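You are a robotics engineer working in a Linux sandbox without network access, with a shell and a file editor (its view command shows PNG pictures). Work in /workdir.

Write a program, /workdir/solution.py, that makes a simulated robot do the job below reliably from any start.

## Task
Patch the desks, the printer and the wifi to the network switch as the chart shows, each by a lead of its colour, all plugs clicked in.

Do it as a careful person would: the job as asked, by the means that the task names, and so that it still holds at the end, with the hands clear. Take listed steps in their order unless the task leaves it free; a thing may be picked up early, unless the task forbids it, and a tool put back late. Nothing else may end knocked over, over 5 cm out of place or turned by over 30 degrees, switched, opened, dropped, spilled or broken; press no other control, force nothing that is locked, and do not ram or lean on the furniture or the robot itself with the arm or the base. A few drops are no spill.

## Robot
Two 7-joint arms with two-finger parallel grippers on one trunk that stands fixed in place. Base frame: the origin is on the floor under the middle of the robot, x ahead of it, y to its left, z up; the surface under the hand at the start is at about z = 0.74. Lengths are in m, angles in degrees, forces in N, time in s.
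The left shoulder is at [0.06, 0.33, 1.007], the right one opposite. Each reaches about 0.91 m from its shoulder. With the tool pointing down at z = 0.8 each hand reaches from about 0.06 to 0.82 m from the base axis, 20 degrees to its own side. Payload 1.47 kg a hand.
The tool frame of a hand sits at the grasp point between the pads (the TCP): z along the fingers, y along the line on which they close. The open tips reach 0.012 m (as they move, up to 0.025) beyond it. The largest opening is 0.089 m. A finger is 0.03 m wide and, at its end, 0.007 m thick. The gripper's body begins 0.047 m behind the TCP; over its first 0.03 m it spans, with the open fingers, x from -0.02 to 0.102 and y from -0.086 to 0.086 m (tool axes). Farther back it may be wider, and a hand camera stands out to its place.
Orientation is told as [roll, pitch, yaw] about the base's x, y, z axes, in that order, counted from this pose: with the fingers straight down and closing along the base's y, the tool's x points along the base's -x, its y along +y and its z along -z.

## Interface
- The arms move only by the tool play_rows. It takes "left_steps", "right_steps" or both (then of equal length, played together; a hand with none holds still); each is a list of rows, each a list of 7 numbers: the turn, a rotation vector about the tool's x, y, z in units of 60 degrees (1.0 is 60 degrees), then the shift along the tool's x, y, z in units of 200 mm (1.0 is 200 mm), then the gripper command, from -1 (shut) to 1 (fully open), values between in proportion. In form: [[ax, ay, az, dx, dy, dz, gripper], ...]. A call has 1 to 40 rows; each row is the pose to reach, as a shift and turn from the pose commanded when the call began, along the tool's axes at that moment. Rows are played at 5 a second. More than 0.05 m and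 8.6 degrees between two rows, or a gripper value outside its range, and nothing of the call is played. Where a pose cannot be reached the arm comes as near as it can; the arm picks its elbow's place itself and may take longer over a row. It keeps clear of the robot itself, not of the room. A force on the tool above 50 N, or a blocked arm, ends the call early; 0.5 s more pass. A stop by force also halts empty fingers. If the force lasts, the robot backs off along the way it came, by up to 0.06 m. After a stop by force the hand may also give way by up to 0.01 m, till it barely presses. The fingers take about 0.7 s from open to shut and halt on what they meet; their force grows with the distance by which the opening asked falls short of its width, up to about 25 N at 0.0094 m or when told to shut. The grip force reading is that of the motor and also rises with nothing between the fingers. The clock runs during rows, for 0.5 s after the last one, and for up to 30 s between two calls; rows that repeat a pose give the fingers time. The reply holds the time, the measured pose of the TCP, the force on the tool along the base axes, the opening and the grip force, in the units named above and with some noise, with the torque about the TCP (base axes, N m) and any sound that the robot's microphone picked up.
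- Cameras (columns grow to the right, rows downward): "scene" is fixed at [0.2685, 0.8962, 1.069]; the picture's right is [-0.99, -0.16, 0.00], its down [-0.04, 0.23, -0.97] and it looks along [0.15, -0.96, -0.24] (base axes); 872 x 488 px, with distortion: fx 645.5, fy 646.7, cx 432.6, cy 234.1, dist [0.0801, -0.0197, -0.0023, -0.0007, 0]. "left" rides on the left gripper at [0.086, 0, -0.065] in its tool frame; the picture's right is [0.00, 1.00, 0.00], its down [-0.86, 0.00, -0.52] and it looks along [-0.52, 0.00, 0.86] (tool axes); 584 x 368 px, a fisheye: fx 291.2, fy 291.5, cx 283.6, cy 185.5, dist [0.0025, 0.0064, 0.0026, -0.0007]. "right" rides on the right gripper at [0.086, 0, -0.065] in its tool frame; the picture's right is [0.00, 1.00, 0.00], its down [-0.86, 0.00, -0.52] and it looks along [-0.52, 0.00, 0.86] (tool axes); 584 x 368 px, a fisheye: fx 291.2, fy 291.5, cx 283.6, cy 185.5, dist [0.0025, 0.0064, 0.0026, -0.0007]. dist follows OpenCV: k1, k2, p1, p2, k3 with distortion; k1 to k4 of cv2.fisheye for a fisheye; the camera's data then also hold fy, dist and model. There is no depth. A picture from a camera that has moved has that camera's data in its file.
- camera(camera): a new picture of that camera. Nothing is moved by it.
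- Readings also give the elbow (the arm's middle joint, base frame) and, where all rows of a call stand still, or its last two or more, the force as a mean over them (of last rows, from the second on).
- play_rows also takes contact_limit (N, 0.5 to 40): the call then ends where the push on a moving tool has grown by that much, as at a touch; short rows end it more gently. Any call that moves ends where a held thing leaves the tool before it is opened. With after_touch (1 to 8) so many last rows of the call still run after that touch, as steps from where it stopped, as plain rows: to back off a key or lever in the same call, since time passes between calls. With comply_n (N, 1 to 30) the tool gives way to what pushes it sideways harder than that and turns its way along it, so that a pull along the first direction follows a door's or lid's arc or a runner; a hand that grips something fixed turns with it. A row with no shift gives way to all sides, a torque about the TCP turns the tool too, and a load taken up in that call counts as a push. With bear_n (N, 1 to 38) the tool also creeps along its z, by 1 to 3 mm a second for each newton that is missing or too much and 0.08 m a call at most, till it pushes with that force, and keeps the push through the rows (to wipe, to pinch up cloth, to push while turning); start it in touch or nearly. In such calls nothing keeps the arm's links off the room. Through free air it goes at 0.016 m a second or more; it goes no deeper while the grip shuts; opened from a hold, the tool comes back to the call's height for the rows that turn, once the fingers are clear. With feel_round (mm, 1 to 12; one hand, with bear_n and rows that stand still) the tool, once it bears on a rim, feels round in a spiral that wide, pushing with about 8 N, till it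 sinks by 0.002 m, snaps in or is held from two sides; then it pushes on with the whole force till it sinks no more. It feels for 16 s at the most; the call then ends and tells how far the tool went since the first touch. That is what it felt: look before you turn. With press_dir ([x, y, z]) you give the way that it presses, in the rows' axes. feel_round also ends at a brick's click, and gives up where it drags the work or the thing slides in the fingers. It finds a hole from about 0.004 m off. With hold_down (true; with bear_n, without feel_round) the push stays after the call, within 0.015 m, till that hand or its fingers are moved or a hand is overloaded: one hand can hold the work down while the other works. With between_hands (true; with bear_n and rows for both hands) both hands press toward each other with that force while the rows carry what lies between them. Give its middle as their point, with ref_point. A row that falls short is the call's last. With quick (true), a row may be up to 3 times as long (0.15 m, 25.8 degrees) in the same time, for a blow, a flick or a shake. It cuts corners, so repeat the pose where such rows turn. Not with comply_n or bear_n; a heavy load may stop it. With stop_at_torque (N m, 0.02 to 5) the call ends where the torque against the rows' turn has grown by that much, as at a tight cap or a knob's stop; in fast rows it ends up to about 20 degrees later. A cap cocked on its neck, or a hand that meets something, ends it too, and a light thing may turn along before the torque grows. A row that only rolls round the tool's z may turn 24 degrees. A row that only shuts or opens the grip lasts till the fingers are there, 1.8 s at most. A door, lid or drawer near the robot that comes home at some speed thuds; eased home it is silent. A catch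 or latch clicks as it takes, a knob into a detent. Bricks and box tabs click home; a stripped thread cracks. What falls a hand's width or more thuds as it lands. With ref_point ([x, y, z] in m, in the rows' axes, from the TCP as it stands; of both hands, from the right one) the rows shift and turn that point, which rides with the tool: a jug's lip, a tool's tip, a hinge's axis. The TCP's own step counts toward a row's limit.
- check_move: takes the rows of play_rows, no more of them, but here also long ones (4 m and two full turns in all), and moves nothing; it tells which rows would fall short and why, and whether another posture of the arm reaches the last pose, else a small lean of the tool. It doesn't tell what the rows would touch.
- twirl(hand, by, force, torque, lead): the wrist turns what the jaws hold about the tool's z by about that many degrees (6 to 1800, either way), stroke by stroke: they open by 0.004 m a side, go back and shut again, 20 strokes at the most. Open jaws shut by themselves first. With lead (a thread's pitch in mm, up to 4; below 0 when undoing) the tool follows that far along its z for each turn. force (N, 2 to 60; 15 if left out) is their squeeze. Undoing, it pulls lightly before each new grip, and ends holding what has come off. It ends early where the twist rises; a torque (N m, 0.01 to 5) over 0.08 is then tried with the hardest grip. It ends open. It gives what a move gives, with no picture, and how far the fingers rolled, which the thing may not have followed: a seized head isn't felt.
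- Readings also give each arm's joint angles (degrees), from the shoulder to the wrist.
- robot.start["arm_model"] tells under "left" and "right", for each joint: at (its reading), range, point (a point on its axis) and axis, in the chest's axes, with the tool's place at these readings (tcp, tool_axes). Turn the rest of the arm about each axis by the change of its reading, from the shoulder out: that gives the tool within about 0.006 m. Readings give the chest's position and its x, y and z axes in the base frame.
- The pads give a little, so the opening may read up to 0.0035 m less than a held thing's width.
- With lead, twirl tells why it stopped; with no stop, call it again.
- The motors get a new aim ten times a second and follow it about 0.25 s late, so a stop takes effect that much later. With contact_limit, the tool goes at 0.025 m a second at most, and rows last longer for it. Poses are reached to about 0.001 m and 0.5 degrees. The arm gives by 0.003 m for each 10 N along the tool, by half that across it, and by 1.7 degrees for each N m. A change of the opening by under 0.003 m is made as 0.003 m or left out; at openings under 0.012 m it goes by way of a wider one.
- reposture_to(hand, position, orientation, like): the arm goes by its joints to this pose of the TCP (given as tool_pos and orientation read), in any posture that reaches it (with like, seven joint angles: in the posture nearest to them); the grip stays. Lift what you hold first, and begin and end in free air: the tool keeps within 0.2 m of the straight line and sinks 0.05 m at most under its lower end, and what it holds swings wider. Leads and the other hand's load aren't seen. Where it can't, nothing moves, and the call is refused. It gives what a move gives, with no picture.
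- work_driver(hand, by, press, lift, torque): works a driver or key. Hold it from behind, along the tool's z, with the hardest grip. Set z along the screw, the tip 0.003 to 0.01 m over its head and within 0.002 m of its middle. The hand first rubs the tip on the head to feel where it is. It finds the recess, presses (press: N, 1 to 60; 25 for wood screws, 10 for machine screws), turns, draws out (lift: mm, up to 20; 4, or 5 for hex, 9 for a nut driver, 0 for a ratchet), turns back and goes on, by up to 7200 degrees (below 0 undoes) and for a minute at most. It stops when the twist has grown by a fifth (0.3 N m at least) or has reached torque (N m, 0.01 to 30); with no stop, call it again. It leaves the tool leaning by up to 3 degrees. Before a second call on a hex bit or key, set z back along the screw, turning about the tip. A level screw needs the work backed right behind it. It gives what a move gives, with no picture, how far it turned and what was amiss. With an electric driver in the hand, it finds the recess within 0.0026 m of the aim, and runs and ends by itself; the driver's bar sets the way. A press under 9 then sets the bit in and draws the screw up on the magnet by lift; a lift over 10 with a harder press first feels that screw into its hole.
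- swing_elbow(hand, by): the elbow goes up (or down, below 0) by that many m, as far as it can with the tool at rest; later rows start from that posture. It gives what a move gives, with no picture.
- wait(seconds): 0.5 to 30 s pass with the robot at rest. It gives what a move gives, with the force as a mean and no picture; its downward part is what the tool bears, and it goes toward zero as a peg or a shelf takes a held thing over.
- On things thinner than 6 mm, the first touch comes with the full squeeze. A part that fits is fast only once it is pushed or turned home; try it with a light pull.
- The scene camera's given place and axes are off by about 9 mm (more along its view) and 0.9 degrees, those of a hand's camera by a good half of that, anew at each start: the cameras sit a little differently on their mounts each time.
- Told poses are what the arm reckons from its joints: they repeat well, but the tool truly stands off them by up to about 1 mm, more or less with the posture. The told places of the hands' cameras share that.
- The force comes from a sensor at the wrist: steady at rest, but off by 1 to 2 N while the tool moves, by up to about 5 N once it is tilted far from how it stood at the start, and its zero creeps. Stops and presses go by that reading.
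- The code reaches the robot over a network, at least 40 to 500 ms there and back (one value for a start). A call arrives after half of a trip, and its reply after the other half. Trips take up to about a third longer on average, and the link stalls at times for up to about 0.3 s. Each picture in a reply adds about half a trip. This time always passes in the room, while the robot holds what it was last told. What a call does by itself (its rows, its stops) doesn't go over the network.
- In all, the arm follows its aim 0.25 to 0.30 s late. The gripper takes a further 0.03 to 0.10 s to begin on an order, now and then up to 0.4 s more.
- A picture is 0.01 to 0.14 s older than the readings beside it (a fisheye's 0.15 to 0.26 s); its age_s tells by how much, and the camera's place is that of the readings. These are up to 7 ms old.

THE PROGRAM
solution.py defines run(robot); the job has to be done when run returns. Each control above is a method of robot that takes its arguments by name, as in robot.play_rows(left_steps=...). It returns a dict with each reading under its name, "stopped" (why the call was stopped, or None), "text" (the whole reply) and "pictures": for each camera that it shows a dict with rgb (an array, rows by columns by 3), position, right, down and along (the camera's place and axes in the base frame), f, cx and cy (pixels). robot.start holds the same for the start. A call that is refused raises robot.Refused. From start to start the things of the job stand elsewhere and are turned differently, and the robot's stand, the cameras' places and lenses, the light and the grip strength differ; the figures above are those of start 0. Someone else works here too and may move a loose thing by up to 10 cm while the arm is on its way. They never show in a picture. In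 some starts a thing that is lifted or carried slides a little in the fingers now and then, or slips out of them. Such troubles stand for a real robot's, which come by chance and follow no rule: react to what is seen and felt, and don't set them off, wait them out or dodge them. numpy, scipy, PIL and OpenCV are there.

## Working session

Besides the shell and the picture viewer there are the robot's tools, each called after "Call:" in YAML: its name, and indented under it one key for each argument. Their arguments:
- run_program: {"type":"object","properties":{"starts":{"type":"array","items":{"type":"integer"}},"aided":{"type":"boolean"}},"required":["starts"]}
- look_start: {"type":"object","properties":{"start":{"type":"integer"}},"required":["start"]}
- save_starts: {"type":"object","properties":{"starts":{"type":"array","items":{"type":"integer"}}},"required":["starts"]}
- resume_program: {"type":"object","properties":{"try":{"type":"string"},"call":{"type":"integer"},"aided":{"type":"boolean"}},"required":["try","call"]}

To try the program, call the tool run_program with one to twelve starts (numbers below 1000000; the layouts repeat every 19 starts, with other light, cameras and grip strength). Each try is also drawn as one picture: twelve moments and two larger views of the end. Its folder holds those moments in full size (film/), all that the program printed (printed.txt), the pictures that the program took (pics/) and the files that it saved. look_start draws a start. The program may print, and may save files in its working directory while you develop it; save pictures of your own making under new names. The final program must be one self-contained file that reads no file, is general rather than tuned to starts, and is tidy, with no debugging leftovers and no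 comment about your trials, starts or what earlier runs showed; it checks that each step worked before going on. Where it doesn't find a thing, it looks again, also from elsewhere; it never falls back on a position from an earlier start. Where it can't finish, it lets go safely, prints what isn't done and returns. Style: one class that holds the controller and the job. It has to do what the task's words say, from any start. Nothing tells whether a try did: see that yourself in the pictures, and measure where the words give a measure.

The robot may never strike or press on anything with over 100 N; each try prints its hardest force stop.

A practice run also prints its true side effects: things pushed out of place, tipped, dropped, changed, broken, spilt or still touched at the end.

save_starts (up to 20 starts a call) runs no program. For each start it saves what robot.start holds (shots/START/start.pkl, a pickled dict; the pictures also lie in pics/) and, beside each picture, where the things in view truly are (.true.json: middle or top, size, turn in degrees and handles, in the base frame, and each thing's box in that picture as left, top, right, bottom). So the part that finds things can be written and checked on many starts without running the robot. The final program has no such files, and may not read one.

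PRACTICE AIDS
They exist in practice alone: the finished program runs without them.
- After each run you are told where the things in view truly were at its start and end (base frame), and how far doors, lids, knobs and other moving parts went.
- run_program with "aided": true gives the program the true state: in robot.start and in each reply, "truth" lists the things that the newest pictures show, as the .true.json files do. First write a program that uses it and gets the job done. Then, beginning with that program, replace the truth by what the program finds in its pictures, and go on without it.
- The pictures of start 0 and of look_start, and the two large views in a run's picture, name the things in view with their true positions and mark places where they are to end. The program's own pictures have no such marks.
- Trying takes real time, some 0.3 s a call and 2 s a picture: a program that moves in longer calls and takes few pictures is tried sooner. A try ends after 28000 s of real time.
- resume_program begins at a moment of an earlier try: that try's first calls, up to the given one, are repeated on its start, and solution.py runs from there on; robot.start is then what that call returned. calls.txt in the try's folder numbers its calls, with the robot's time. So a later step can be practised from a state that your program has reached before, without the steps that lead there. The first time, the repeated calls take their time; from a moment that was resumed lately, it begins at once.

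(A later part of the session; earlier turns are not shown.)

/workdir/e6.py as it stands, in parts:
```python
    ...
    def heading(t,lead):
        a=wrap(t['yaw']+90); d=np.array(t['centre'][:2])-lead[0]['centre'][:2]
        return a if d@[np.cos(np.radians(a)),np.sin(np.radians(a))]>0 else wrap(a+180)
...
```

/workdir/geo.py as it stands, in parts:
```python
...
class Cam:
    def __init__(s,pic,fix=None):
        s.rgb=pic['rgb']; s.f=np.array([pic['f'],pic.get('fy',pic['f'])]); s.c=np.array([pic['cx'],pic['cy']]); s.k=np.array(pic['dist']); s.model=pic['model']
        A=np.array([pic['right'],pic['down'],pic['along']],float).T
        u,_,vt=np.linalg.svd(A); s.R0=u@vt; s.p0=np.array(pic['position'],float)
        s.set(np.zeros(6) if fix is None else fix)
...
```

View /workdir/tmp/a.png

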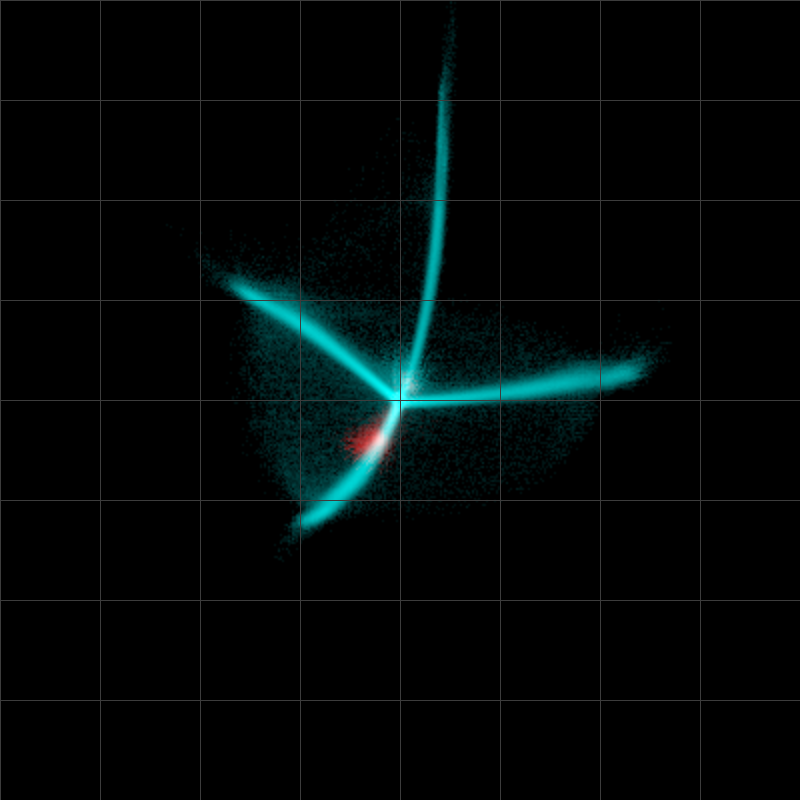

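```bash
mkdir -p /workdir/src; cd /workdir
cat > src/a_head.py <<'E'
"""Patch the panel to the network switch as the chart shows.

The hand cameras are calibrated on the two rows of ports and the chart is read.
Then, plug by plug, the bench is surveyed, the leads are traced, and a plug is
measured from close by, picked up and pushed home until it clicks. A plug that is
covered, out of reach or on its side is first moved to a clear spot.
"""
import itertools
from types import SimpleNamespace

import cv2
import numpy as np
from scipy.optimize import least_squares, linear_sum_assignment
from scipy.spatial.transform import Rotation

HANDS = ("left", "right")
SIDE = {"left": 1, "right": -1}
COLOURS = ("blue", "green", "yellow", "red")
UP = np.array([0.0, 0.0, 1.0])

# The equipment. Lengths are in m, angles in degrees, forces in N.
TABLE_Z = 0.74
PORTS = 8
PORT_PITCH = 0.028
PORT_HEIGHT = 0.040                     # above the table
BOX_SIZE = (0.085, 0.25, 0.075)         # depth, width, height
BENCH_DEPTH = 0.35                      # free table in front of the boxes
BENCH_HALF_WIDTH = 0.445                # free table to each side of their middle
BODY = np.array([0.025, 0.014, 0.012])  # a plug's coloured body: length, width, height
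NOSE_LENGTH = 0.012
BOOT_LENGTH = 0.010
CORD_RADIUS = 0.0025
CORD_LENGTH = 0.42

# The robot.
SHOULDER = np.array([0.06, 0.33])
REACH = 0.70                            # from the shoulder, with the fingers down
FULL_OPENING = 0.089
TIP_LENGTH = 0.0245                     # from the TCP to the nearly shut finger tips
CAMERA_IN_TOOL = np.array([0.086, 0.0, -0.065])
CAMERA_TILT = 31.0


# ---------------------------------------------------------------- geometry

def tool_axes(roll=0.0, pitch=0.0, yaw=0.0):
    """The tool's axes, as columns, for an orientation as the robot tells it."""
    turn = Rotation.from_euler("xyz", [roll, pitch, yaw], degrees=True)
    return turn.as_matrix() @ np.diag([-1.0, 1.0, -1.0])


def wrap(angle):
    return (angle + 180) % 360 - 180


def direction(heading):
    """The level unit vector of a heading."""
    return np.array([np.cos(np.radians(heading)), np.sin(np.radians(heading)), 0.0])


def heading_of(vector):
    return np.degrees(np.arctan2(vector[1], vector[0]))


def lattice(*axes):
    """All combinations of the values along each axis, one to a row."""
    return np.stack(np.meshgrid(*axes, indexing="ij"), -1).reshape(-1, len(axes))


def port_place(box, port, right=0.0, down=0.0):
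    """A point on a box's face, counted from the middle of one of its ports."""
    across, down = np.broadcast_arrays((port - (PORTS - 1) / 2) * PORT_PITCH + right, down)
    return box[:3] - across[..., None] * direction(box[3] + 90) - down[..., None] * UP


def inside_box(box, points, margin=0.0):
    """Whether points lie in a box, given by the middle of its ports and its heading."""
    offset = points - box[:3]
    depth, across = offset @ direction(box[3]), offset @ direction(box[3] + 90)
    return ((depth > -margin) & (depth < BOX_SIZE[0] + margin)
            & (np.abs(across) < BOX_SIZE[1] / 2 + margin)
            & (offset[..., 2] < BOX_SIZE[2] - PORT_HEIGHT + margin))


# ---------------------------------------------------------------- cameras

def make_view(picture, mount=None):
    """A hand camera's picture, its place corrected by the mount's shift and turn."""
    left, _, right = np.linalg.svd(np.array([picture[k] for k in ("right", "down", "along")]).T)
    view = SimpleNamespace(
        rgb=np.asarray(picture["rgb"], np.float32), told_axes=left @ right,
        told_centre=np.array(picture["position"], float), dist=np.array(picture["dist"]),
        focal=np.array([picture["f"], picture["fy"]]),
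        middle=np.array([picture["cx"], picture["cy"]]))
    return remount(view, np.zeros(6) if mount is None else mount)


def remount(view, mount):
    view.centre = view.told_centre + view.told_axes @ mount[:3]
    view.axes = view.told_axes @ Rotation.from_rotvec(mount[3:]).as_matrix()
    return view


def project(view, points):
    """The fisheye pixels of points in the base frame."""
    local = (points - view.centre) @ view.axes
    radius = np.hypot(local[..., 0], local[..., 1])
    angle = np.arctan2(radius, local[..., 2])
    bent = angle * np.polyval([*view.dist[::-1], 1.0], angle * angle)
    return local[..., :2] * (bent / np.maximum(radius, 1e-9))[..., None] * view.focal + view.middle


def lookup(image, pixels):
    """An image's values at any array of (column, row) places; zero outside it."""
    flat = pixels.reshape(-1, 2).astype(np.float32)
    padded = np.pad(flat, ((0, -len(flat) % 1024), (0, 0))).reshape(-1, 1024, 2)
    values = cv2.remap(image, padded, None, cv2.INTER_LINEAR)
    return values.reshape(-1, *image.shape[2:])[:len(flat)].reshape(pixels.shape[:-1] + image.shape[2:])


def brightness(view, points):
    """The picture's red and green at points; blue would drown the switch's print."""
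    return lookup(view.rgb, project(view, points))[..., :2].mean(-1)


# ---------------------------------------------------------------- ports

def port_template(kind, cell, blur):
    """A port: dark on the white panel, a bright frame on the dark switch."""
    fine = 8
    across, up = (np.abs(np.arange(-n * fine - fine // 2, n * fine + fine // 2) + 0.5) * cell / fine
                  for n in (round(0.011 / cell), round(0.009 / cell)))
    outside = np.maximum(across[None] - 0.007, up[:, None] - 0.005)
    if kind == "panel":
        shades = np.where(outside < 0, 0.0, 1.0)
    else:
        shades = np.select([outside < -0.0003, outside < 0.0005], [0.25, 1.0], 0.0)
    shades = cv2.resize(shades.astype(np.float32), None, fx=1 / fine, fy=1 / fine,
                        interpolation=cv2.INTER_AREA)
    return cv2.GaussianBlur(shades, (0, 0), blur / cell)


def find_box(view, kind):
    """Search a picture for a row of ports; give the match and the box's rough place."""
    cell, level = 0.001, TABLE_Z + PORT_HEIGHT
    ys, zs = view.centre[1] + 0.4 - cell * np.arange(800), level + 0.02 - cell * np.arange(40)
    grid_y, grid_z = np.meshgrid(ys, zs)
    step = round(PORT_PITCH / cell)
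    best = (-1.0, None)
    for x in np.arange(view.centre[0] + 0.12, view.centre[0] + 0.5, 0.008):
        face = brightness(view, np.stack([np.full_like(grid_y, x), grid_y, grid_z], -1))
        template = port_template(kind, cell, np.hypot(x - view.centre[0], view.centre[2] - level) / view.focal[0])
        match = cv2.dilate(cv2.matchTemplate(face, template, cv2.TM_CCOEFF_NORMED), np.ones((5, 3), np.uint8))
        width = match.shape[1] - (PORTS - 1) * step
        comb = sum(match[:, k * step:k * step + width] for k in range(PORTS)) / PORTS
        row, column = np.unravel_index(comb.argmax(), comb.shape)
        if comb[row, column] > best[0]:
            y = ys[column + template.shape[1] // 2] - (PORTS - 1) / 2 * PORT_PITCH
            ray = np.array([x, y, zs[row + template.shape[0] // 2]]) - view.centre
            best = (comb[row, column], np.append(view.centre + ray * (level - view.centre[2]) / ray[2], 0.0))
    return best


def measure_ports(view, box, kind, search):
    """The pixels of the ports that a picture shows well, near where they are expected."""
    cell = 0.0004
    right, down = (cell * np.arange(-n, n + 1) for n in (round((h + search) / cell) for h in (0.011, 0.009)))
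    found = []
    for port in range(PORTS):
        place = port_place(box, port)
        pixel, sight = project(view, place), place - view.centre
        distance = np.linalg.norm(sight)
        if np.any(np.abs(pixel - view.middle) > view.middle - 20) or sight @ direction(box[3]) < 0.55 * distance:
            continue
        face = brightness(view, port_place(box, port, right[None], down[:, None]))
        match = cv2.matchTemplate(face, port_template(kind, cell, distance / view.focal[0]), cv2.TM_CCOEFF_NORMED)
        row, column = np.unravel_index(match.argmax(), match.shape)
        if match[row, column] < (0.9 if kind == "panel" else 0.6) \
                or not (0 < row < match.shape[0] - 1 and 0 < column < match.shape[1] - 1):
            continue
        shift = []
        for line, k in ((match[row], column), (match[:, column], row)):
            before, peak, after = line[k - 1:k + 2]
            shift.append(cell * (k - (len(line) - 1) / 2 + 0.5 * (before - after) / min(before - 2 * peak + after, -1e-9)))
        found.append((port, project(view, port_place(box, port, *shift))))
    return found


def calibrate(views, boxes, mounts):
    """Fit the boxes' places and the cameras' mounts to the ports in the views.

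    Gives the boxes, the mounts and how many ports of each box agree with the fit.
    """
    def unpack(values):
        return dict(zip(boxes, values[:8].reshape(2, 4))), dict(zip(HANDS, values[8:].reshape(2, 6)))

    def misses(values):
        placed, mounted = unpack(values)
        return [project(remount(view, mounted[view.hand]), port_place(placed[kind], ports)) - pixels
                for view, kind, ports, pixels in seen]

    def residuals(values):
        priors = [(values[8:].reshape(2, 6) / np.repeat([0.005, 0.008], 3)).ravel(),
                  (values[[2, 6]] - TABLE_Z - PORT_HEIGHT) / 0.001, values[[3, 7]] / 0.5]
        return np.concatenate([miss.ravel() for miss in misses(values)] + [0.4 * p for p in priors])

    values = np.concatenate([*boxes.values(), *mounts.values()])
    for search in (0.012, 0.008, 0.004):
        placed, mounted = unpack(values)
        seen = []
        for view, kind in itertools.product(views, boxes):
            found = measure_ports(remount(view, mounted[view.hand]), placed[kind], kind, search)
            if len(found) >= 3:
                seen.append((view, kind, *map(np.array, zip(*found))))
        values = least_squares(residuals, values, loss="cauchy", f_scale=search * 150, x_scale="jac").x
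    agreed = dict.fromkeys(boxes, 0)
    for (_, kind, _, _), miss in zip(seen, misses(values)):
        agreed[kind] += int(np.sum(np.linalg.norm(miss, axis=1) < 1.0))
    return (*unpack(values), agreed)
E
cat > t10.py <<'E'
import pickle,time,sys
exec(open('src/a_head.py').read())
np.set_printoptions(precision=1,suppress=True,linewidth=200)
out={}
for s in range(19):
    L=pickle.load(open(f'data/{s}.pkl','rb')); t=time.time()
    V=[make_view(e['pic']) for e in L[:14]]
    for v,e in zip(V,L): v.hand=e['cam']
    f={k:[find_box(v,k) for v in V[:2]] for k in('panel','switch')}
    boxes={k:max(f[k],key=lambda a:a[0])[1] for k in f}
    b,m,ag=calibrate(V[:10],boxes,{h:np.zeros(6) for h in HANDS})
    X=round((b['panel'][0]-0.0485)/0.05)*0.05+0.0485; YP=round((b['panel'][1]-0.035)/0.05)*0.05+0.035
    print(s,np.round([a[0] for k in f for a in f[k]],2).astype(str).tolist(),(b['panel']-[X,YP,.78,0])*[1e3,1e3,1e3,1],(b['switch']-[X,YP-.27,.78,0])*[1e3,1e3,1e3,1],list(ag.values()),round(time.time()-t,1))
    out[s]=(b,m)
pickle.dump(out,open('data/cal2.pkl','wb'))
E
python3 t10.py | tr -d "'"
```

```text
0 [0.98, 0.88, 0.84, 0.69] [-0.8  0.2 -0.4 -0. ] [-0.6  0.1 -0.2  0.1] [35, 34] 1.4
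1 [0.98, 0.64, 0.56, 0.66] [-1.   1.   1.1  0.1] [1.1 0.3 1.  0.1] [38, 33] 1.0
2 [0.98, 0.87, 0.84, 0.77] [-0.7  0.6  0.1  0.3] [0.2 1.1 0.4 0.1] [38, 34] 1.1
3 [0.98, 0.87, 0.52, 0.72] [-1.   0.8 -0.1 -0. ] [-0.9  0.5 -0.2 -0. ] [39, 34] 1.1
4 [0.97, 0.87, 0.58, 0.73] [-0.1  0.5 -0.3  0. ] [ 0.3  0.4 -0.3  0. ] [40, 33] 1.0
5 [0.98, 0.79, 0.5, 0.6] [-1.1 -1.4 -6.3 -0.1] [-0.8  0.1 -6.1  0.1] [39, 26] 1.1
6 [0.99, 0.88, 0.6, 0.66] [ 0.6 -0.5 -0.2  0. ] [ 0.4  0.1 -0.3 -0.1] [39, 31] 1.0
7 [0.98, 0.79, 0.71, 0.79] [0.6 0.5 0.5 0.1] [ 0.4  0.1  0.7 -0.1] [37, 35] 1.0
8 [0.99, 0.73, 0.85, 0.76] [-0.   0.2 -0.4  0.4] [1.3 0.8 0.4 0.1] [31, 35] 0.9
9 [0.98, 0.81, 0.56, 0.64] [ 0.7 -0.1 -0.2 -0.1] [-1.2  0.6  0.4 -0.1] [40, 26] 1.0
10 [0.99, 0.92, 0.67, 0.84] [-1.1  0.8 -0.2  0.1] [ 0.1  0.1 -0.   0.2] [40, 36] 1.0
11 [0.99, 0.85, 0.81, 0.79] [-0.1  0.7  0.6  0.3] [ 13.9 -14.   -8.9  -0.1] [33, 10] 1.1
12 [0.98, 0.86, 0.64, 0.74] [-0.7  0.6  0.   0.1] [-0.3  0.7  0.2 -0. ] [36, 29] 1.0
13 [0.98, 0.87, 0.55, 0.72] [ 1.4  1.8 -5.   0.2] [-0.5  1.5 -3.6  0.2] [35, 24] 1.1
14 [0.98, 0.87, 0.81, 0.76] [ 0.1  0.7 -0.3  0. ] [ 0.3  0.5 -0.1  0. ] [35, 35] 1.0
15 [0.98, 0.69, 0.64, 0.75] [-0.7  0.2 -0.2  0.1] [ 0.3 -0.1 -0.5 -0.2] [31, 33] 1.0
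16 [0.98, 0.88, 0.79, 0.77] [-0.5  0.  -0.1  0.2] [ 0.7 -0.1 -0.2  0.1] [35, 33] 1.0
17 [0.98, 0.69, 0.64, 0.67] [ 0.3 -0.2  0.5  0.1] [ 3.8 25.8 -0.3  0.2] [38, 17] 1.1
18 [0.98, 0.8, 0.64, 0.64] [-0.7 -0.7  3.2  0. ] [-0.1 -0.4  3.1  0.1] [37, 28] 1.2
```

```bash
cd /workdir; cat > t11.py <<'E'
import pickle,time,sys
exec(open('src/a_head.py').read())
np.set_printoptions(precision=2,suppress=True,linewidth=200)
cal=pickle.load(open('data/cal.pkl','rb'))
for s in map(int,sys.argv[1:]):
    L=pickle.load(open(f'data/{s}.pkl','rb'))
    X=round((cal[s]['left'][6]-0.0485)/0.05)*0.05+0.0485; YP=round((cal[s]['left'][7]-0.035)/0.05)*0.05+0.035
    B={'panel':np.array([X,YP,.78,0]),'switch':np.array([X,YP-.27,.78,0])}
    for h,k in(('left','panel'),('right','switch')):
        V=[(i,make_view(e['pic'],cal[s][h][:6])) for i,e in enumerate(L[:10]) if e['cam']==h]
        ob=[(i,v,*map(np.array,zip(*m))) for i,v in V for m in [measure_ports(v,B[k],k,0.012)] if len(m)>2]
        f=lambda x:[project(remount(v,x),port_place(B[k],p))-uv for i,v,p,uv in ob]
        r=least_squares(lambda x:np.concatenate(f(x)).ravel(),np.zeros(6),loss='soft_l1',f_scale=.3,x_scale=1e-3)
        print(s,h,r.x*1e3,[(i,len(p),m.mean(0).round(1).tolist(),L[i]['pic']['age_s']) for (i,v,p,uv),m in zip(ob,f(r.x))])
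E
python3 t11.py 0 5 13 18 1
```

```text
0 left [ 2.8  -0.88  1.34 -4.12  9.42  2.71] [(0, 8, [-0.0, -0.0], 0.166), (2, 8, [-0.0, 0.3], 0.172), (4, 7, [-0.4, -0.1], 0.179), (6, 8, [0.4, -0.1], 0.161)]
0 right [  1.84  -0.47  12.35 -12.    11.81   1.87] [(1, 6, [0.0, 0.1], 0.209), (3, 7, [0.3, -0.1], 0.222), (5, 8, [-0.4, -0.1], 0.216), (7, 8, [0.0, 0.1], 0.218)]
5 left [ 1.83  0.01 -3.33 -0.32 12.55 -1.48] [(0, 8, [-0.0, -0.0], 0.234), (2, 8, [0.2, 0.4], 0.229), (4, 7, [-0.9, 0.1], 0.228), (6, 8, [0.2, -1.0], 0.225)]
5 right [-3.13 -1.91 -4.21  3.06  6.16 -0.33] [(1, 4, [0.1, -0.0], 0.196), (3, 8, [-0.5, 0.3], 0.201), (5, 7, [-0.1, -0.2], 0.19), (7, 7, [0.7, -0.0], 0.197)]
13 left [1.15 4.8  5.29 0.42 7.61 1.51] [(0, 8, [0.0, -0.0], 0.233), (2, 8, [0.4, 0.4], 0.225), (4, 7, [0.1, -0.9], 0.207), (6, 8, [-1.4, 0.1], 0.222)]
13 right [-7.07 -0.34 -1.09 14.56 -2.56 -1.62] [(1, 7, [0.1, -0.0], 0.21), (3, 6, [-0.3, 0.2], 0.202), (5, 7, [-0.1, -1.3], 0.194), (7, 6, [0.4, 0.3], 0.209)]
18 left [ 1.47 -7.39  2.45 -1.47  6.22  4.73] [(0, 8, [-0.0, 0.1], 0.207), (2, 8, [-0.0, -0.3], 0.222), (4, 7, [-0.4, 0.7], 0.204), (6, 8, [0.4, -0.2], 0.222)]
18 right [ 3.44 -4.94  6.25 -4.47 14.34  9.84] [(1, 4, [-0.0, 0.1], 0.19), (3, 8, [0.3, -0.3], 0.199), (5, 5, [-0.1, 0.1], 0.204), (7, 7, [-0.2, 0.2], 0.191)]
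1 left [ 1.96  1.95  2.94 -8.63  7.17  2.08] [(0, 8, [0.0, 0.1], 0.203), (2, 8, [0.1, -0.2], 0.203), (4, 8, [-0.7, -0.2], 0.227), (6, 8, [0.3, 0.7], 0.203)]
1 right [ -4.41  -4.65  -0.06   4.78   2.9  -12.59] [(1, 5, [0.1, 0.1], 0.194), (3, 8, [0.0, -0.2], 0.184), (5, 6, [0.7, 0.1], 0.175), (7, 7, [-0.5, 0.1], 0.194)]
```

```bash
cd /workdir; python3 - <<'E'
s=open('src/a_head.py').read()
s=s.replace('''        priors = [(values[8:].reshape(2, 6) / np.repeat([0.005, 0.008], 3)).ravel(),
                  (values[[2, 6]] - TABLE_Z - PORT_HEIGHT) / 0.001, values[[3, 7]] / 0.5]
        return np.concatenate([miss.ravel() for miss in misses(values)] + [0.4 * p for p in priors])
''','''        miss = np.concatenate([np.zeros((0, 2)), *misses(values)]).ravel()
        return np.concatenate([
            miss / (1 + (miss / (search * 250)) ** 2) ** 0.25,
            (values[8:].reshape(2, 6) / np.repeat([0.004, 0.007], 3)).ravel(),
            (values[[2, 6]] - TABLE_Z - PORT_HEIGHT) / 0.0001, values[[3, 7]] / 0.3])
''')
s=s.replace('loss="cauchy", f_scale=search * 150, x_scale="jac"','x_scale="jac"').replace('< 0.55 * distance','< 0.45 * distance').replace('axis=1) < 1.0','axis=1) < 2.0')
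open('src/a_head.py','w').write(s)
s=open('t10.py').read()
s=s.replace("f={k:[find_box(v,k) for v in V[:2]] for k in('panel','switch')}","f={'panel':[find_box(V[0],'panel'),find_box(V[2],'panel')],'switch':[find_box(V[1],'switch'),find_box(V[3],'switch')]}").replace("max(f[k],key=lambda a:a[0])[1]","f[k][1][1]")
open('t10.py','w').write(s)
E
python3 t10.py | tr -d "'"
```

```text
0 [0.98, 0.97, 0.69, 0.74] [-0.6  0.2 -0.  -0. ] [-0.7 -0.   0.  -0. ] [44, 44] 1.5
1 [0.98, 0.96, 0.66, 0.76] [-0.4  0.7  0.   0.1] [ 0.7  0.4 -0.   0.1] [47, 34] 1.2
2 [0.98, 0.98, 0.77, 0.78] [-0.5  0.6  0.   0.1] [-0.1  1.  -0.   0. ] [43, 47] 1.2
3 [0.98, 0.98, 0.72, 0.71] [-0.9  0.7 -0.  -0. ] [-0.7  0.7 -0.   0. ] [35, 41] 1.3
4 [0.97, 0.98, 0.73, 0.69] [ 0.1  0.4 -0.   0. ] [ 0.4  0.4 -0.   0. ] [50, 40] 1.1
5 [0.98, 0.98, 0.6, 0.75] [-1.1 -1.  -0.  -0.1] [-0.5  0.1 -0.   0. ] [46, 27] 1.1
6 [0.99, 0.97, 0.66, 0.7] [ 0.5 -0.2  0.  -0. ] [ 0.3  0.1 -0.  -0. ] [47, 37] 1.1
7 [0.98, 0.98, 0.79, 0.72] [ 0.5  0.3 -0.   0. ] [ 0.3  0.1  0.  -0. ] [42, 39] 1.2
8 [0.99, 0.97, 0.76, 0.8] [0.3 0.4 0.  0.1] [ 0.9  0.6 -0.   0. ] [39, 45] 1.2
9 [0.98, 0.98, 0.64, 0.71] [ 0.4  0.6 -0.  -0.2] [-0.7  0.3  0.  -0. ] [49, 30] 1.2
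10 [0.99, 0.98, 0.84, 0.72] [-0.9  0.6  0.   0.1] [-0.   0.2  0.   0.1] [47, 40] 1.2
11 [0.99, 0.96, 0.79, 0.76] [-0.2  0.4 -0.   0.1] [ 0.4  0.4 -0.  -0. ] [42, 44] 1.1
12 [0.98, 0.95, 0.74, 0.65] [-0.6  0.6 -0.   0. ] [-0.4  0.7 -0.   0. ] [45, 33] 1.1
13 [0.98, 0.98, 0.72, 0.56] [-0.5  2.   0.  -0.1] [-0.2  1.8 -0.   0.1] [46, 28] 1.2
14 [0.98, 0.98, 0.76, 0.71] [ 0.1  0.7 -0.   0. ] [0.2 0.6 0.  0. ] [41, 44] 1.2
15 [0.98, 0.96, 0.75, 0.69] [-0.4  0.4  0.   0.1] [-0.   0.3 -0.  -0.1] [38, 42] 1.2
16 [0.98, 0.96, 0.77, 0.72] [-0.3  0.2  0.   0.1] [ 0.6  0.1 -0.   0. ] [45, 39] 1.1
17 [0.98, 0.98, 0.67, 0.74] [ 0.1  0.2  0.  -0. ] [0.5 0.3 0.  0.1] [43, 38] 1.0
18 [0.98, 0.98, 0.64, 0.69] [-0.7 -0.9  0.   0. ] [-0.3 -0.5  0.   0. ] [41, 35] 1.1
```

```bash
cd /workdir; cat > t12.py <<'E'
import pickle,time,sys
exec(open('src/a_head.py').read())
cal=pickle.load(open('data/cal2.pkl','rb'))
rows=[]
for s in (0,13,7):
    L=pickle.load(open(f'data/{s}.pkl','rb')); b,m=cal[s]; X=b['panel'][0]; Y=(b['panel'][1]+b['switch'][1])/2
    V=[make_view(e['pic'],m[e['cam']]) for e in L]
    def plane(v,x):
        y,z=np.meshgrid(Y+0.2-np.arange(400)*0.001,1.12-np.arange(300)*0.001); return lookup(v.rgb,project(v,np.stack([np.full_like(y,x),y,z],-1)))
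    a=np.hstack([plane(V[14],X+0.14),0.5*(plane(V[0],X+0.14)+plane(V[1],X+0.14))])
    f=[lookup(V[i].rgb,project(V[i],port_place(b[k],3.5,np.arange(-0.13,0.13,0.0004)[None][:,:650],np.arange(-0.04,0.02,0.0004)[:150,None]))) for i,k in((2,'panel'),(3,'switch'))]
    rows.append(np.hstack([a,np.vstack(f)]))
cv2.imwrite('tmp/a.png',(255*(np.vstack(rows)[...,::-1]/255)**0.7).astype(np.uint8))
# chart depth
s=0;L=pickle.load(open(f'data/{s}.pkl','rb')); b,m=cal[s]; X=b['panel'][0]; Y=(b['panel'][1]+b['switch'][1])/2
V=[make_view(e['pic'],m[e['cam']]) for e in L]
for z0 in (0.88,0.93,0.98):
  sc=[]
  for dx in np.arange(0.08,0.22,0.005):
    y,z=np.meshgrid(Y+0.12-np.arange(240)*0.001,z0+np.arange(30)*0.001); P=np.stack([np.full_like(y,X+dx),y,z],-1)
    sc.append((np.corrcoef(brightness(V[0],P).ravel(),brightness(V[14],P).ravel())[0,1],dx))
  print(z0,max(sc))
E
python3 t12.py
```

```text
0.88 (np.float64(0.4605199105528618), np.float64(0.15500000000000008))
0.93 (np.float64(0.4780039467961315), np.float64(0.1600000000000001))
0.98 (np.float64(0.3824910966817829), np.float64(0.1650000000000001))
```

View /workdir/tmp/a.png

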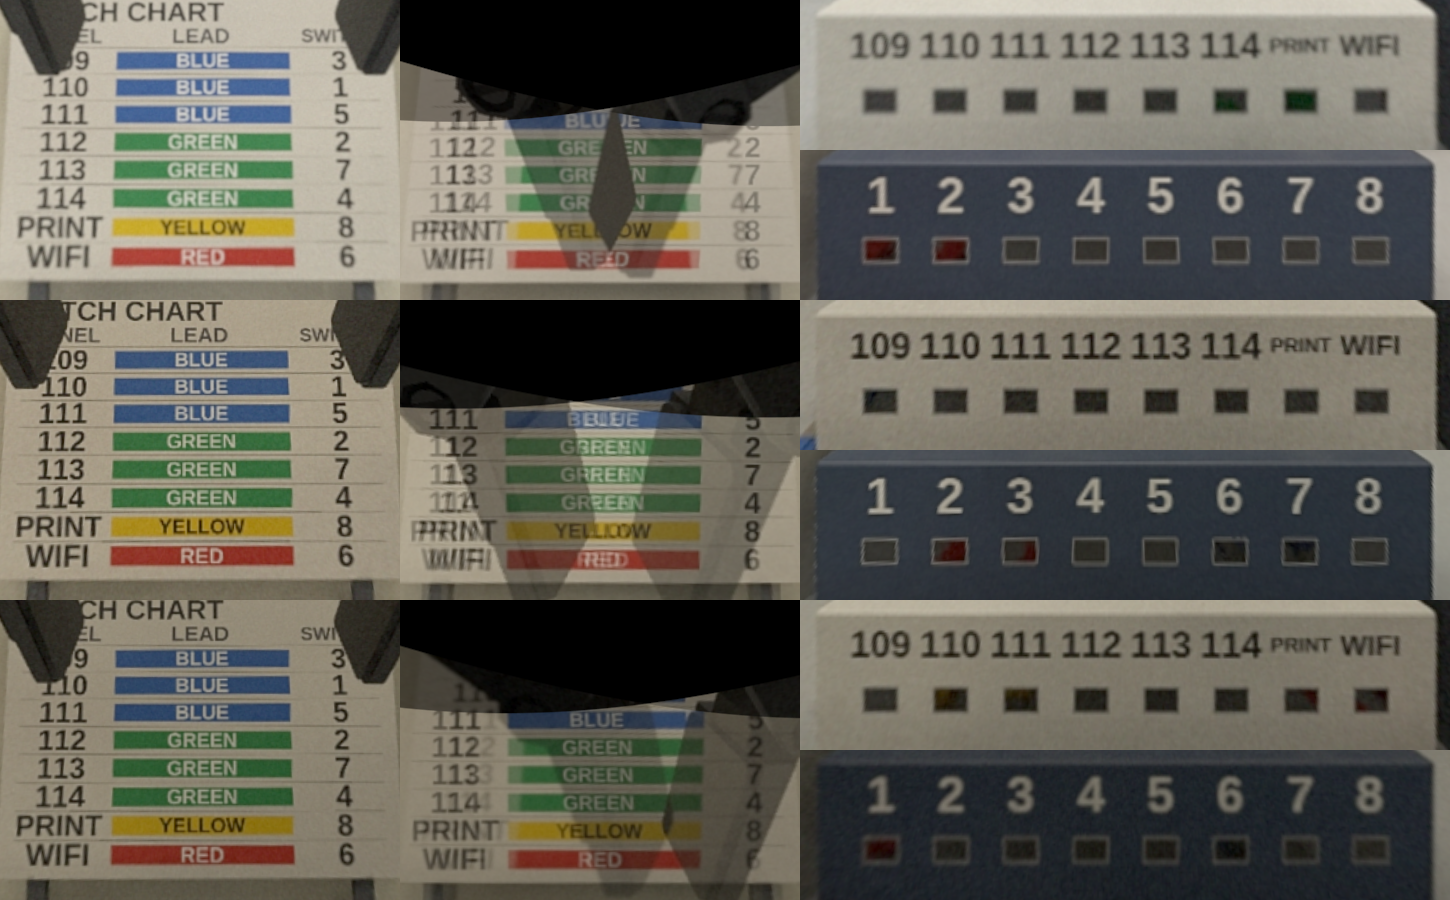

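```bash
cd /workdir
cat > src/b_chart.py <<'E'


# ---------------------------------------------------------------- colours and the chart

def colour_masks(rgb, white):
    """For each pixel, how fully it has each of the leads' colours."""
    red, green, blue = np.moveaxis(cv2.GaussianBlur(rgb, (0, 0), 0.6) / white.astype(np.float32), -1, 0)
    most, least = np.maximum(np.maximum(red, green), blue), np.minimum(np.minimum(red, green), blue)
    hue = np.degrees(np.arctan2(0.866 * (green - blue), red - 0.5 * (green + blue)))
    nearest = np.abs(wrap(hue[..., None] - np.array([218, 135, 46, 0], np.float32))).argmin(-1)
    share = (most - least) / (most + 0.25) / np.array([0.56, 0.46, 0.72, 0.64], np.float32)[nearest]
    return np.eye(len(COLOURS), dtype=np.float32)[nearest] * np.clip(share * 2.5 - 0.8, 0, 1)[..., None]


def glyph(patch):
    """Dark print on a light ground, centred and scaled so that prints can be compared."""
    ground, ink = np.percentile(patch, 75), np.percentile(patch, 1)
    dark = np.clip((ground - patch) / max(ground - ink, 1.0), 0, 1).astype(np.float32)
    moments = cv2.moments(np.clip(dark - 0.35, 0, 1))
    mass = moments["m00"] + 1e-6
    scale = np.sqrt((moments["mu20"] + moments["mu02"]) / mass + 1e-6) / 14
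    placing = np.array([[scale, 0, moments["m10"] / mass - 32 * scale], [0, scale, moments["m01"] / mass - 32 * scale]])
    dark = cv2.warpAffine(dark, placing, (64, 64), flags=cv2.INTER_LINEAR | cv2.WARP_INVERSE_MAP)
    dark = cv2.GaussianBlur(dark, (0, 0), 1.0) - cv2.GaussianBlur(dark, (0, 0), 5.0)
    return dark.ravel() / (np.linalg.norm(dark) + 1e-6)


def port_labels(view, box, kind):
    """The label over each port of a box."""
    right, down = np.arange(-0.0137, 0.0138, 0.0003)[None], np.arange(-0.031, -0.013, 0.0003)[:, None]
    sign = 1 if kind == "panel" else -1
    return np.array([glyph(sign * brightness(view, port_place(box, port, right, down))) for port in range(PORTS)])


def read_chart(view, middle, labels):
    """Match the chart's rows to the boxes' labels.

    Gives the worst match and, for each row, the colour and the port on each box.
    """
    y, z = np.meshgrid(0.3 - 0.001 * np.arange(600), 0.5 - 0.001 * np.arange(420))
    sheet = lookup(view.rgb, project(view, middle + np.stack([0.145 + 0.13 * z, y, z], -1)))
    shades = sheet[..., :2].mean(-1)
    masks = colour_masks(sheet, np.median(sheet[shades > np.percentile(shades, 60)], axis=0))
    bars = []
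    for colour in range(len(COLOURS)):
        solid = cv2.morphologyEx(np.uint8(masks[..., colour] > 0.4), cv2.MORPH_CLOSE, np.ones((1, 121), np.uint8))
        _, _, sizes, centres = cv2.connectedComponentsWithStats(cv2.morphologyEx(solid, cv2.MORPH_OPEN, np.ones((7, 7), np.uint8)))
        bars += [(*centre, size[2], colour) for size, centre in zip(sizes[1:], centres[1:]) if size[2] > 100 and size[3] < 40]
    if len(bars) != PORTS:
        return 0.0, []
    pitch = np.ptp([bar[1] for bar in bars]) / (PORTS - 1)
    worst, ports = 1.0, {}
    for kind, place, half in (("panel", -0.79, 0.26), ("switch", 0.79, 0.1)):
        prints = np.array([glyph(cv2.getRectSubPix(shades, (round(2 * half * width), round(0.88 * pitch)), (x + place * width, row)))
                           for x, row, width, _ in bars])
        likeness = prints @ labels[kind].T
        rows, ports[kind] = linear_sum_assignment(-likeness)
        worst = min(worst, likeness[rows, ports[kind]].min())
    return worst, [SimpleNamespace(colour=bar[3], ports={kind: int(ports[kind][k]) for kind in ports})
                   for k, bar in enumerate(bars)]
E
cat > t13.py <<'E'
import pickle,time,sys
exec(open('src/a_head.py').read()); exec(open('src/b_chart.py').read().replace("        worst = min(","        print(kind,np.round(likeness[rows,ports[kind]],2), np.round(np.min(likeness[rows,ports[kind]]-np.sort(likeness,1)[:,-2]),2),end=' ')\n        worst = min("))
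cal=pickle.load(open('data/cal2.pkl','rb'))
for s in range(19):
    L=pickle.load(open(f'data/{s}.pkl','rb')); b,m=cal[s]; mid=np.array([b['panel'][0],(b['panel'][1]+b['switch'][1])/2,TABLE_Z])
    V=[make_view(e['pic'],m[e['cam']]) for e in L]
    lab={k:port_labels(V[i],b[k],k) for i,k in((2,'panel'),(3,'switch'))}
    w,j=read_chart(V[14],mid,lab)
    print(s,''.join(f"{COLOURS[a.colour][0]}{a.ports['panel']}{a.ports['switch']+1} " for a in j))
E
python3 t13.py
```

```text
panel [0.44 0.97 0.99 0.95 0.97 0.98 0.65 0.87] 0.02 switch [-0.13  0.93  0.96  0.95  0.96  0.92  0.95  0.92] -0.18 0 b03 b11 b25 g32 g47 g54 y68 r76 
panel [0.3  0.31 0.98 0.98 0.98 0.95 0.93 0.97] -0.03 switch [0.15 0.86 0.96 0.97 0.94 0.99 0.97 0.98] -0.12 1 b03 b11 b25 g32 g47 g54 y68 r76 
panel [0.34 0.98 0.97 0.95 0.96 0.94 0.83 0.58] -0.05 switch [0.27 0.97 0.89 0.99 0.94 0.97 0.97 0.96] -0.08 2 b03 b11 b25 g32 g47 g54 y68 r76 
panel [0.41 0.97 0.98 0.97 0.91 0.97 0.79 0.9 ] 0.0 switch [0.26 0.97 0.95 0.95 0.98 0.95 0.97 0.97] -0.02 3 b03 b11 b25 g32 g47 g54 y68 r76 
panel [0.47 0.3  0.86 0.91 0.97 0.96 0.68 0.78] -0.01 switch [ 0.22 -0.04  0.94  0.98  0.97  0.97  0.98  0.98] -0.1 4 b11 b03 b25 g32 g47 g54 y68 r76 
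panel [0.29 0.23 0.93 0.94 0.99 0.97 0.91 0.96] -0.08 switch [ 0.21 -0.01  0.97  0.96  0.93  0.97  0.97  0.97] -0.14 5 b11 b03 b25 g32 g47 g54 y68 r76 
panel [0.01 0.55 0.89 0.97 0.9  0.94 0.71 0.54] -0.28 switch [ 0.26 -0.12  0.88  0.96  0.93  0.89  0.93  0.87] -0.19 6 b03 b11 b25 g32 g47 g54 y68 r76 
panel [ 0.32 -0.02  0.95  0.93  0.9   0.94  0.93  0.76] -0.28 switch [0.19 0.45 0.98 0.96 0.97 0.98 0.98 0.99] -0.08 7 b13 b01 b25 g32 g47 g54 y68 r76 
panel [0.32 0.97 0.96 0.85 0.91 0.97 0.8  0.74] -0.03 switch [0.18 0.97 0.98 0.99 0.99 0.97 0.98 0.98] -0.09 8 b03 b11 b25 g32 g47 g54 y68 r76 
panel [0.17 0.94 0.92 0.94 0.98 0.94 0.93 0.96] -0.2 switch [ 0.25 -0.12  0.81  0.95  0.94  0.97  0.98  0.97] -0.09 9 b01 b13 b25 g32 g47 g54 y68 r76 
panel [0.31 0.89 0.89 0.89 0.94 0.88 0.79 0.74] -0.04 switch [0.24 0.96 0.95 0.95 0.98 0.96 0.96 0.94] -0.08 10 b03 b11 b25 g32 g47 g54 y68 r76 
panel [0.13 0.91 0.96 0.93 0.98 0.9  0.89 0.6 ] -0.18 switch [0.08 0.92 0.92 0.96 0.93 0.92 0.93 0.98] -0.13 11 b03 b11 b25 g32 g47 g54 y68 r76 
panel [0.03 0.32 0.95 0.99 0.86 0.95 0.94 0.92] -0.24 switch [0.03 0.93 0.79 0.96 0.94 0.98 0.98 0.96] -0.09 12 b03 b11 b25 g32 g47 g54 y68 r76 
panel [0.34 0.12 0.94 0.92 0.96 0.92 0.9  0.93] -0.12 switch [0.15 0.35 0.98 0.9  0.94 0.97 0.96 0.97] -0.08 13 b13 b01 b25 g32 g47 g54 y68 r76 
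panel [0.23 0.69 0.94 0.91 0.94 0.96 0.77 0.87] -0.08 switch [0.12 0.43 0.95 0.95 0.95 0.89 0.97 0.95] -0.08 14 b03 b11 b25 g32 g47 g54 y68 r76 
panel [-0.11  0.98  0.9   0.93  0.97  0.98  0.66  0.81] -0.43 switch [-0.09  0.92  0.94  0.97  0.93  0.97  0.97  0.96] -0.02 15 b03 b11 b25 g32 g47 g54 y68 r76 
panel [0.22 0.96 0.96 0.97 0.96 0.95 0.86 0.93] -0.08 switch [0.11 0.96 0.91 0.97 0.94 0.95 0.95 0.95] -0.09 16 b03 b11 b25 g32 g47 g54 y68 r76 
panel [0.13 0.38 0.97 0.98 0.93 0.98 0.7  0.59] -0.16 switch [ 0.43 -0.17  0.92  0.92  0.86  0.85  0.92  0.88] -0.2 17 b03 b11 b25 g32 g47 g54 y68 r76 
panel [0.17 0.96 0.97 0.95 0.94 0.95 0.86 0.71] -0.12 switch [-0.09  0.94  0.95  0.96  0.96  0.94  0.96  0.95] -0.2 18 b03 b11 b25 g32 g47 g54 y68 r76 
```

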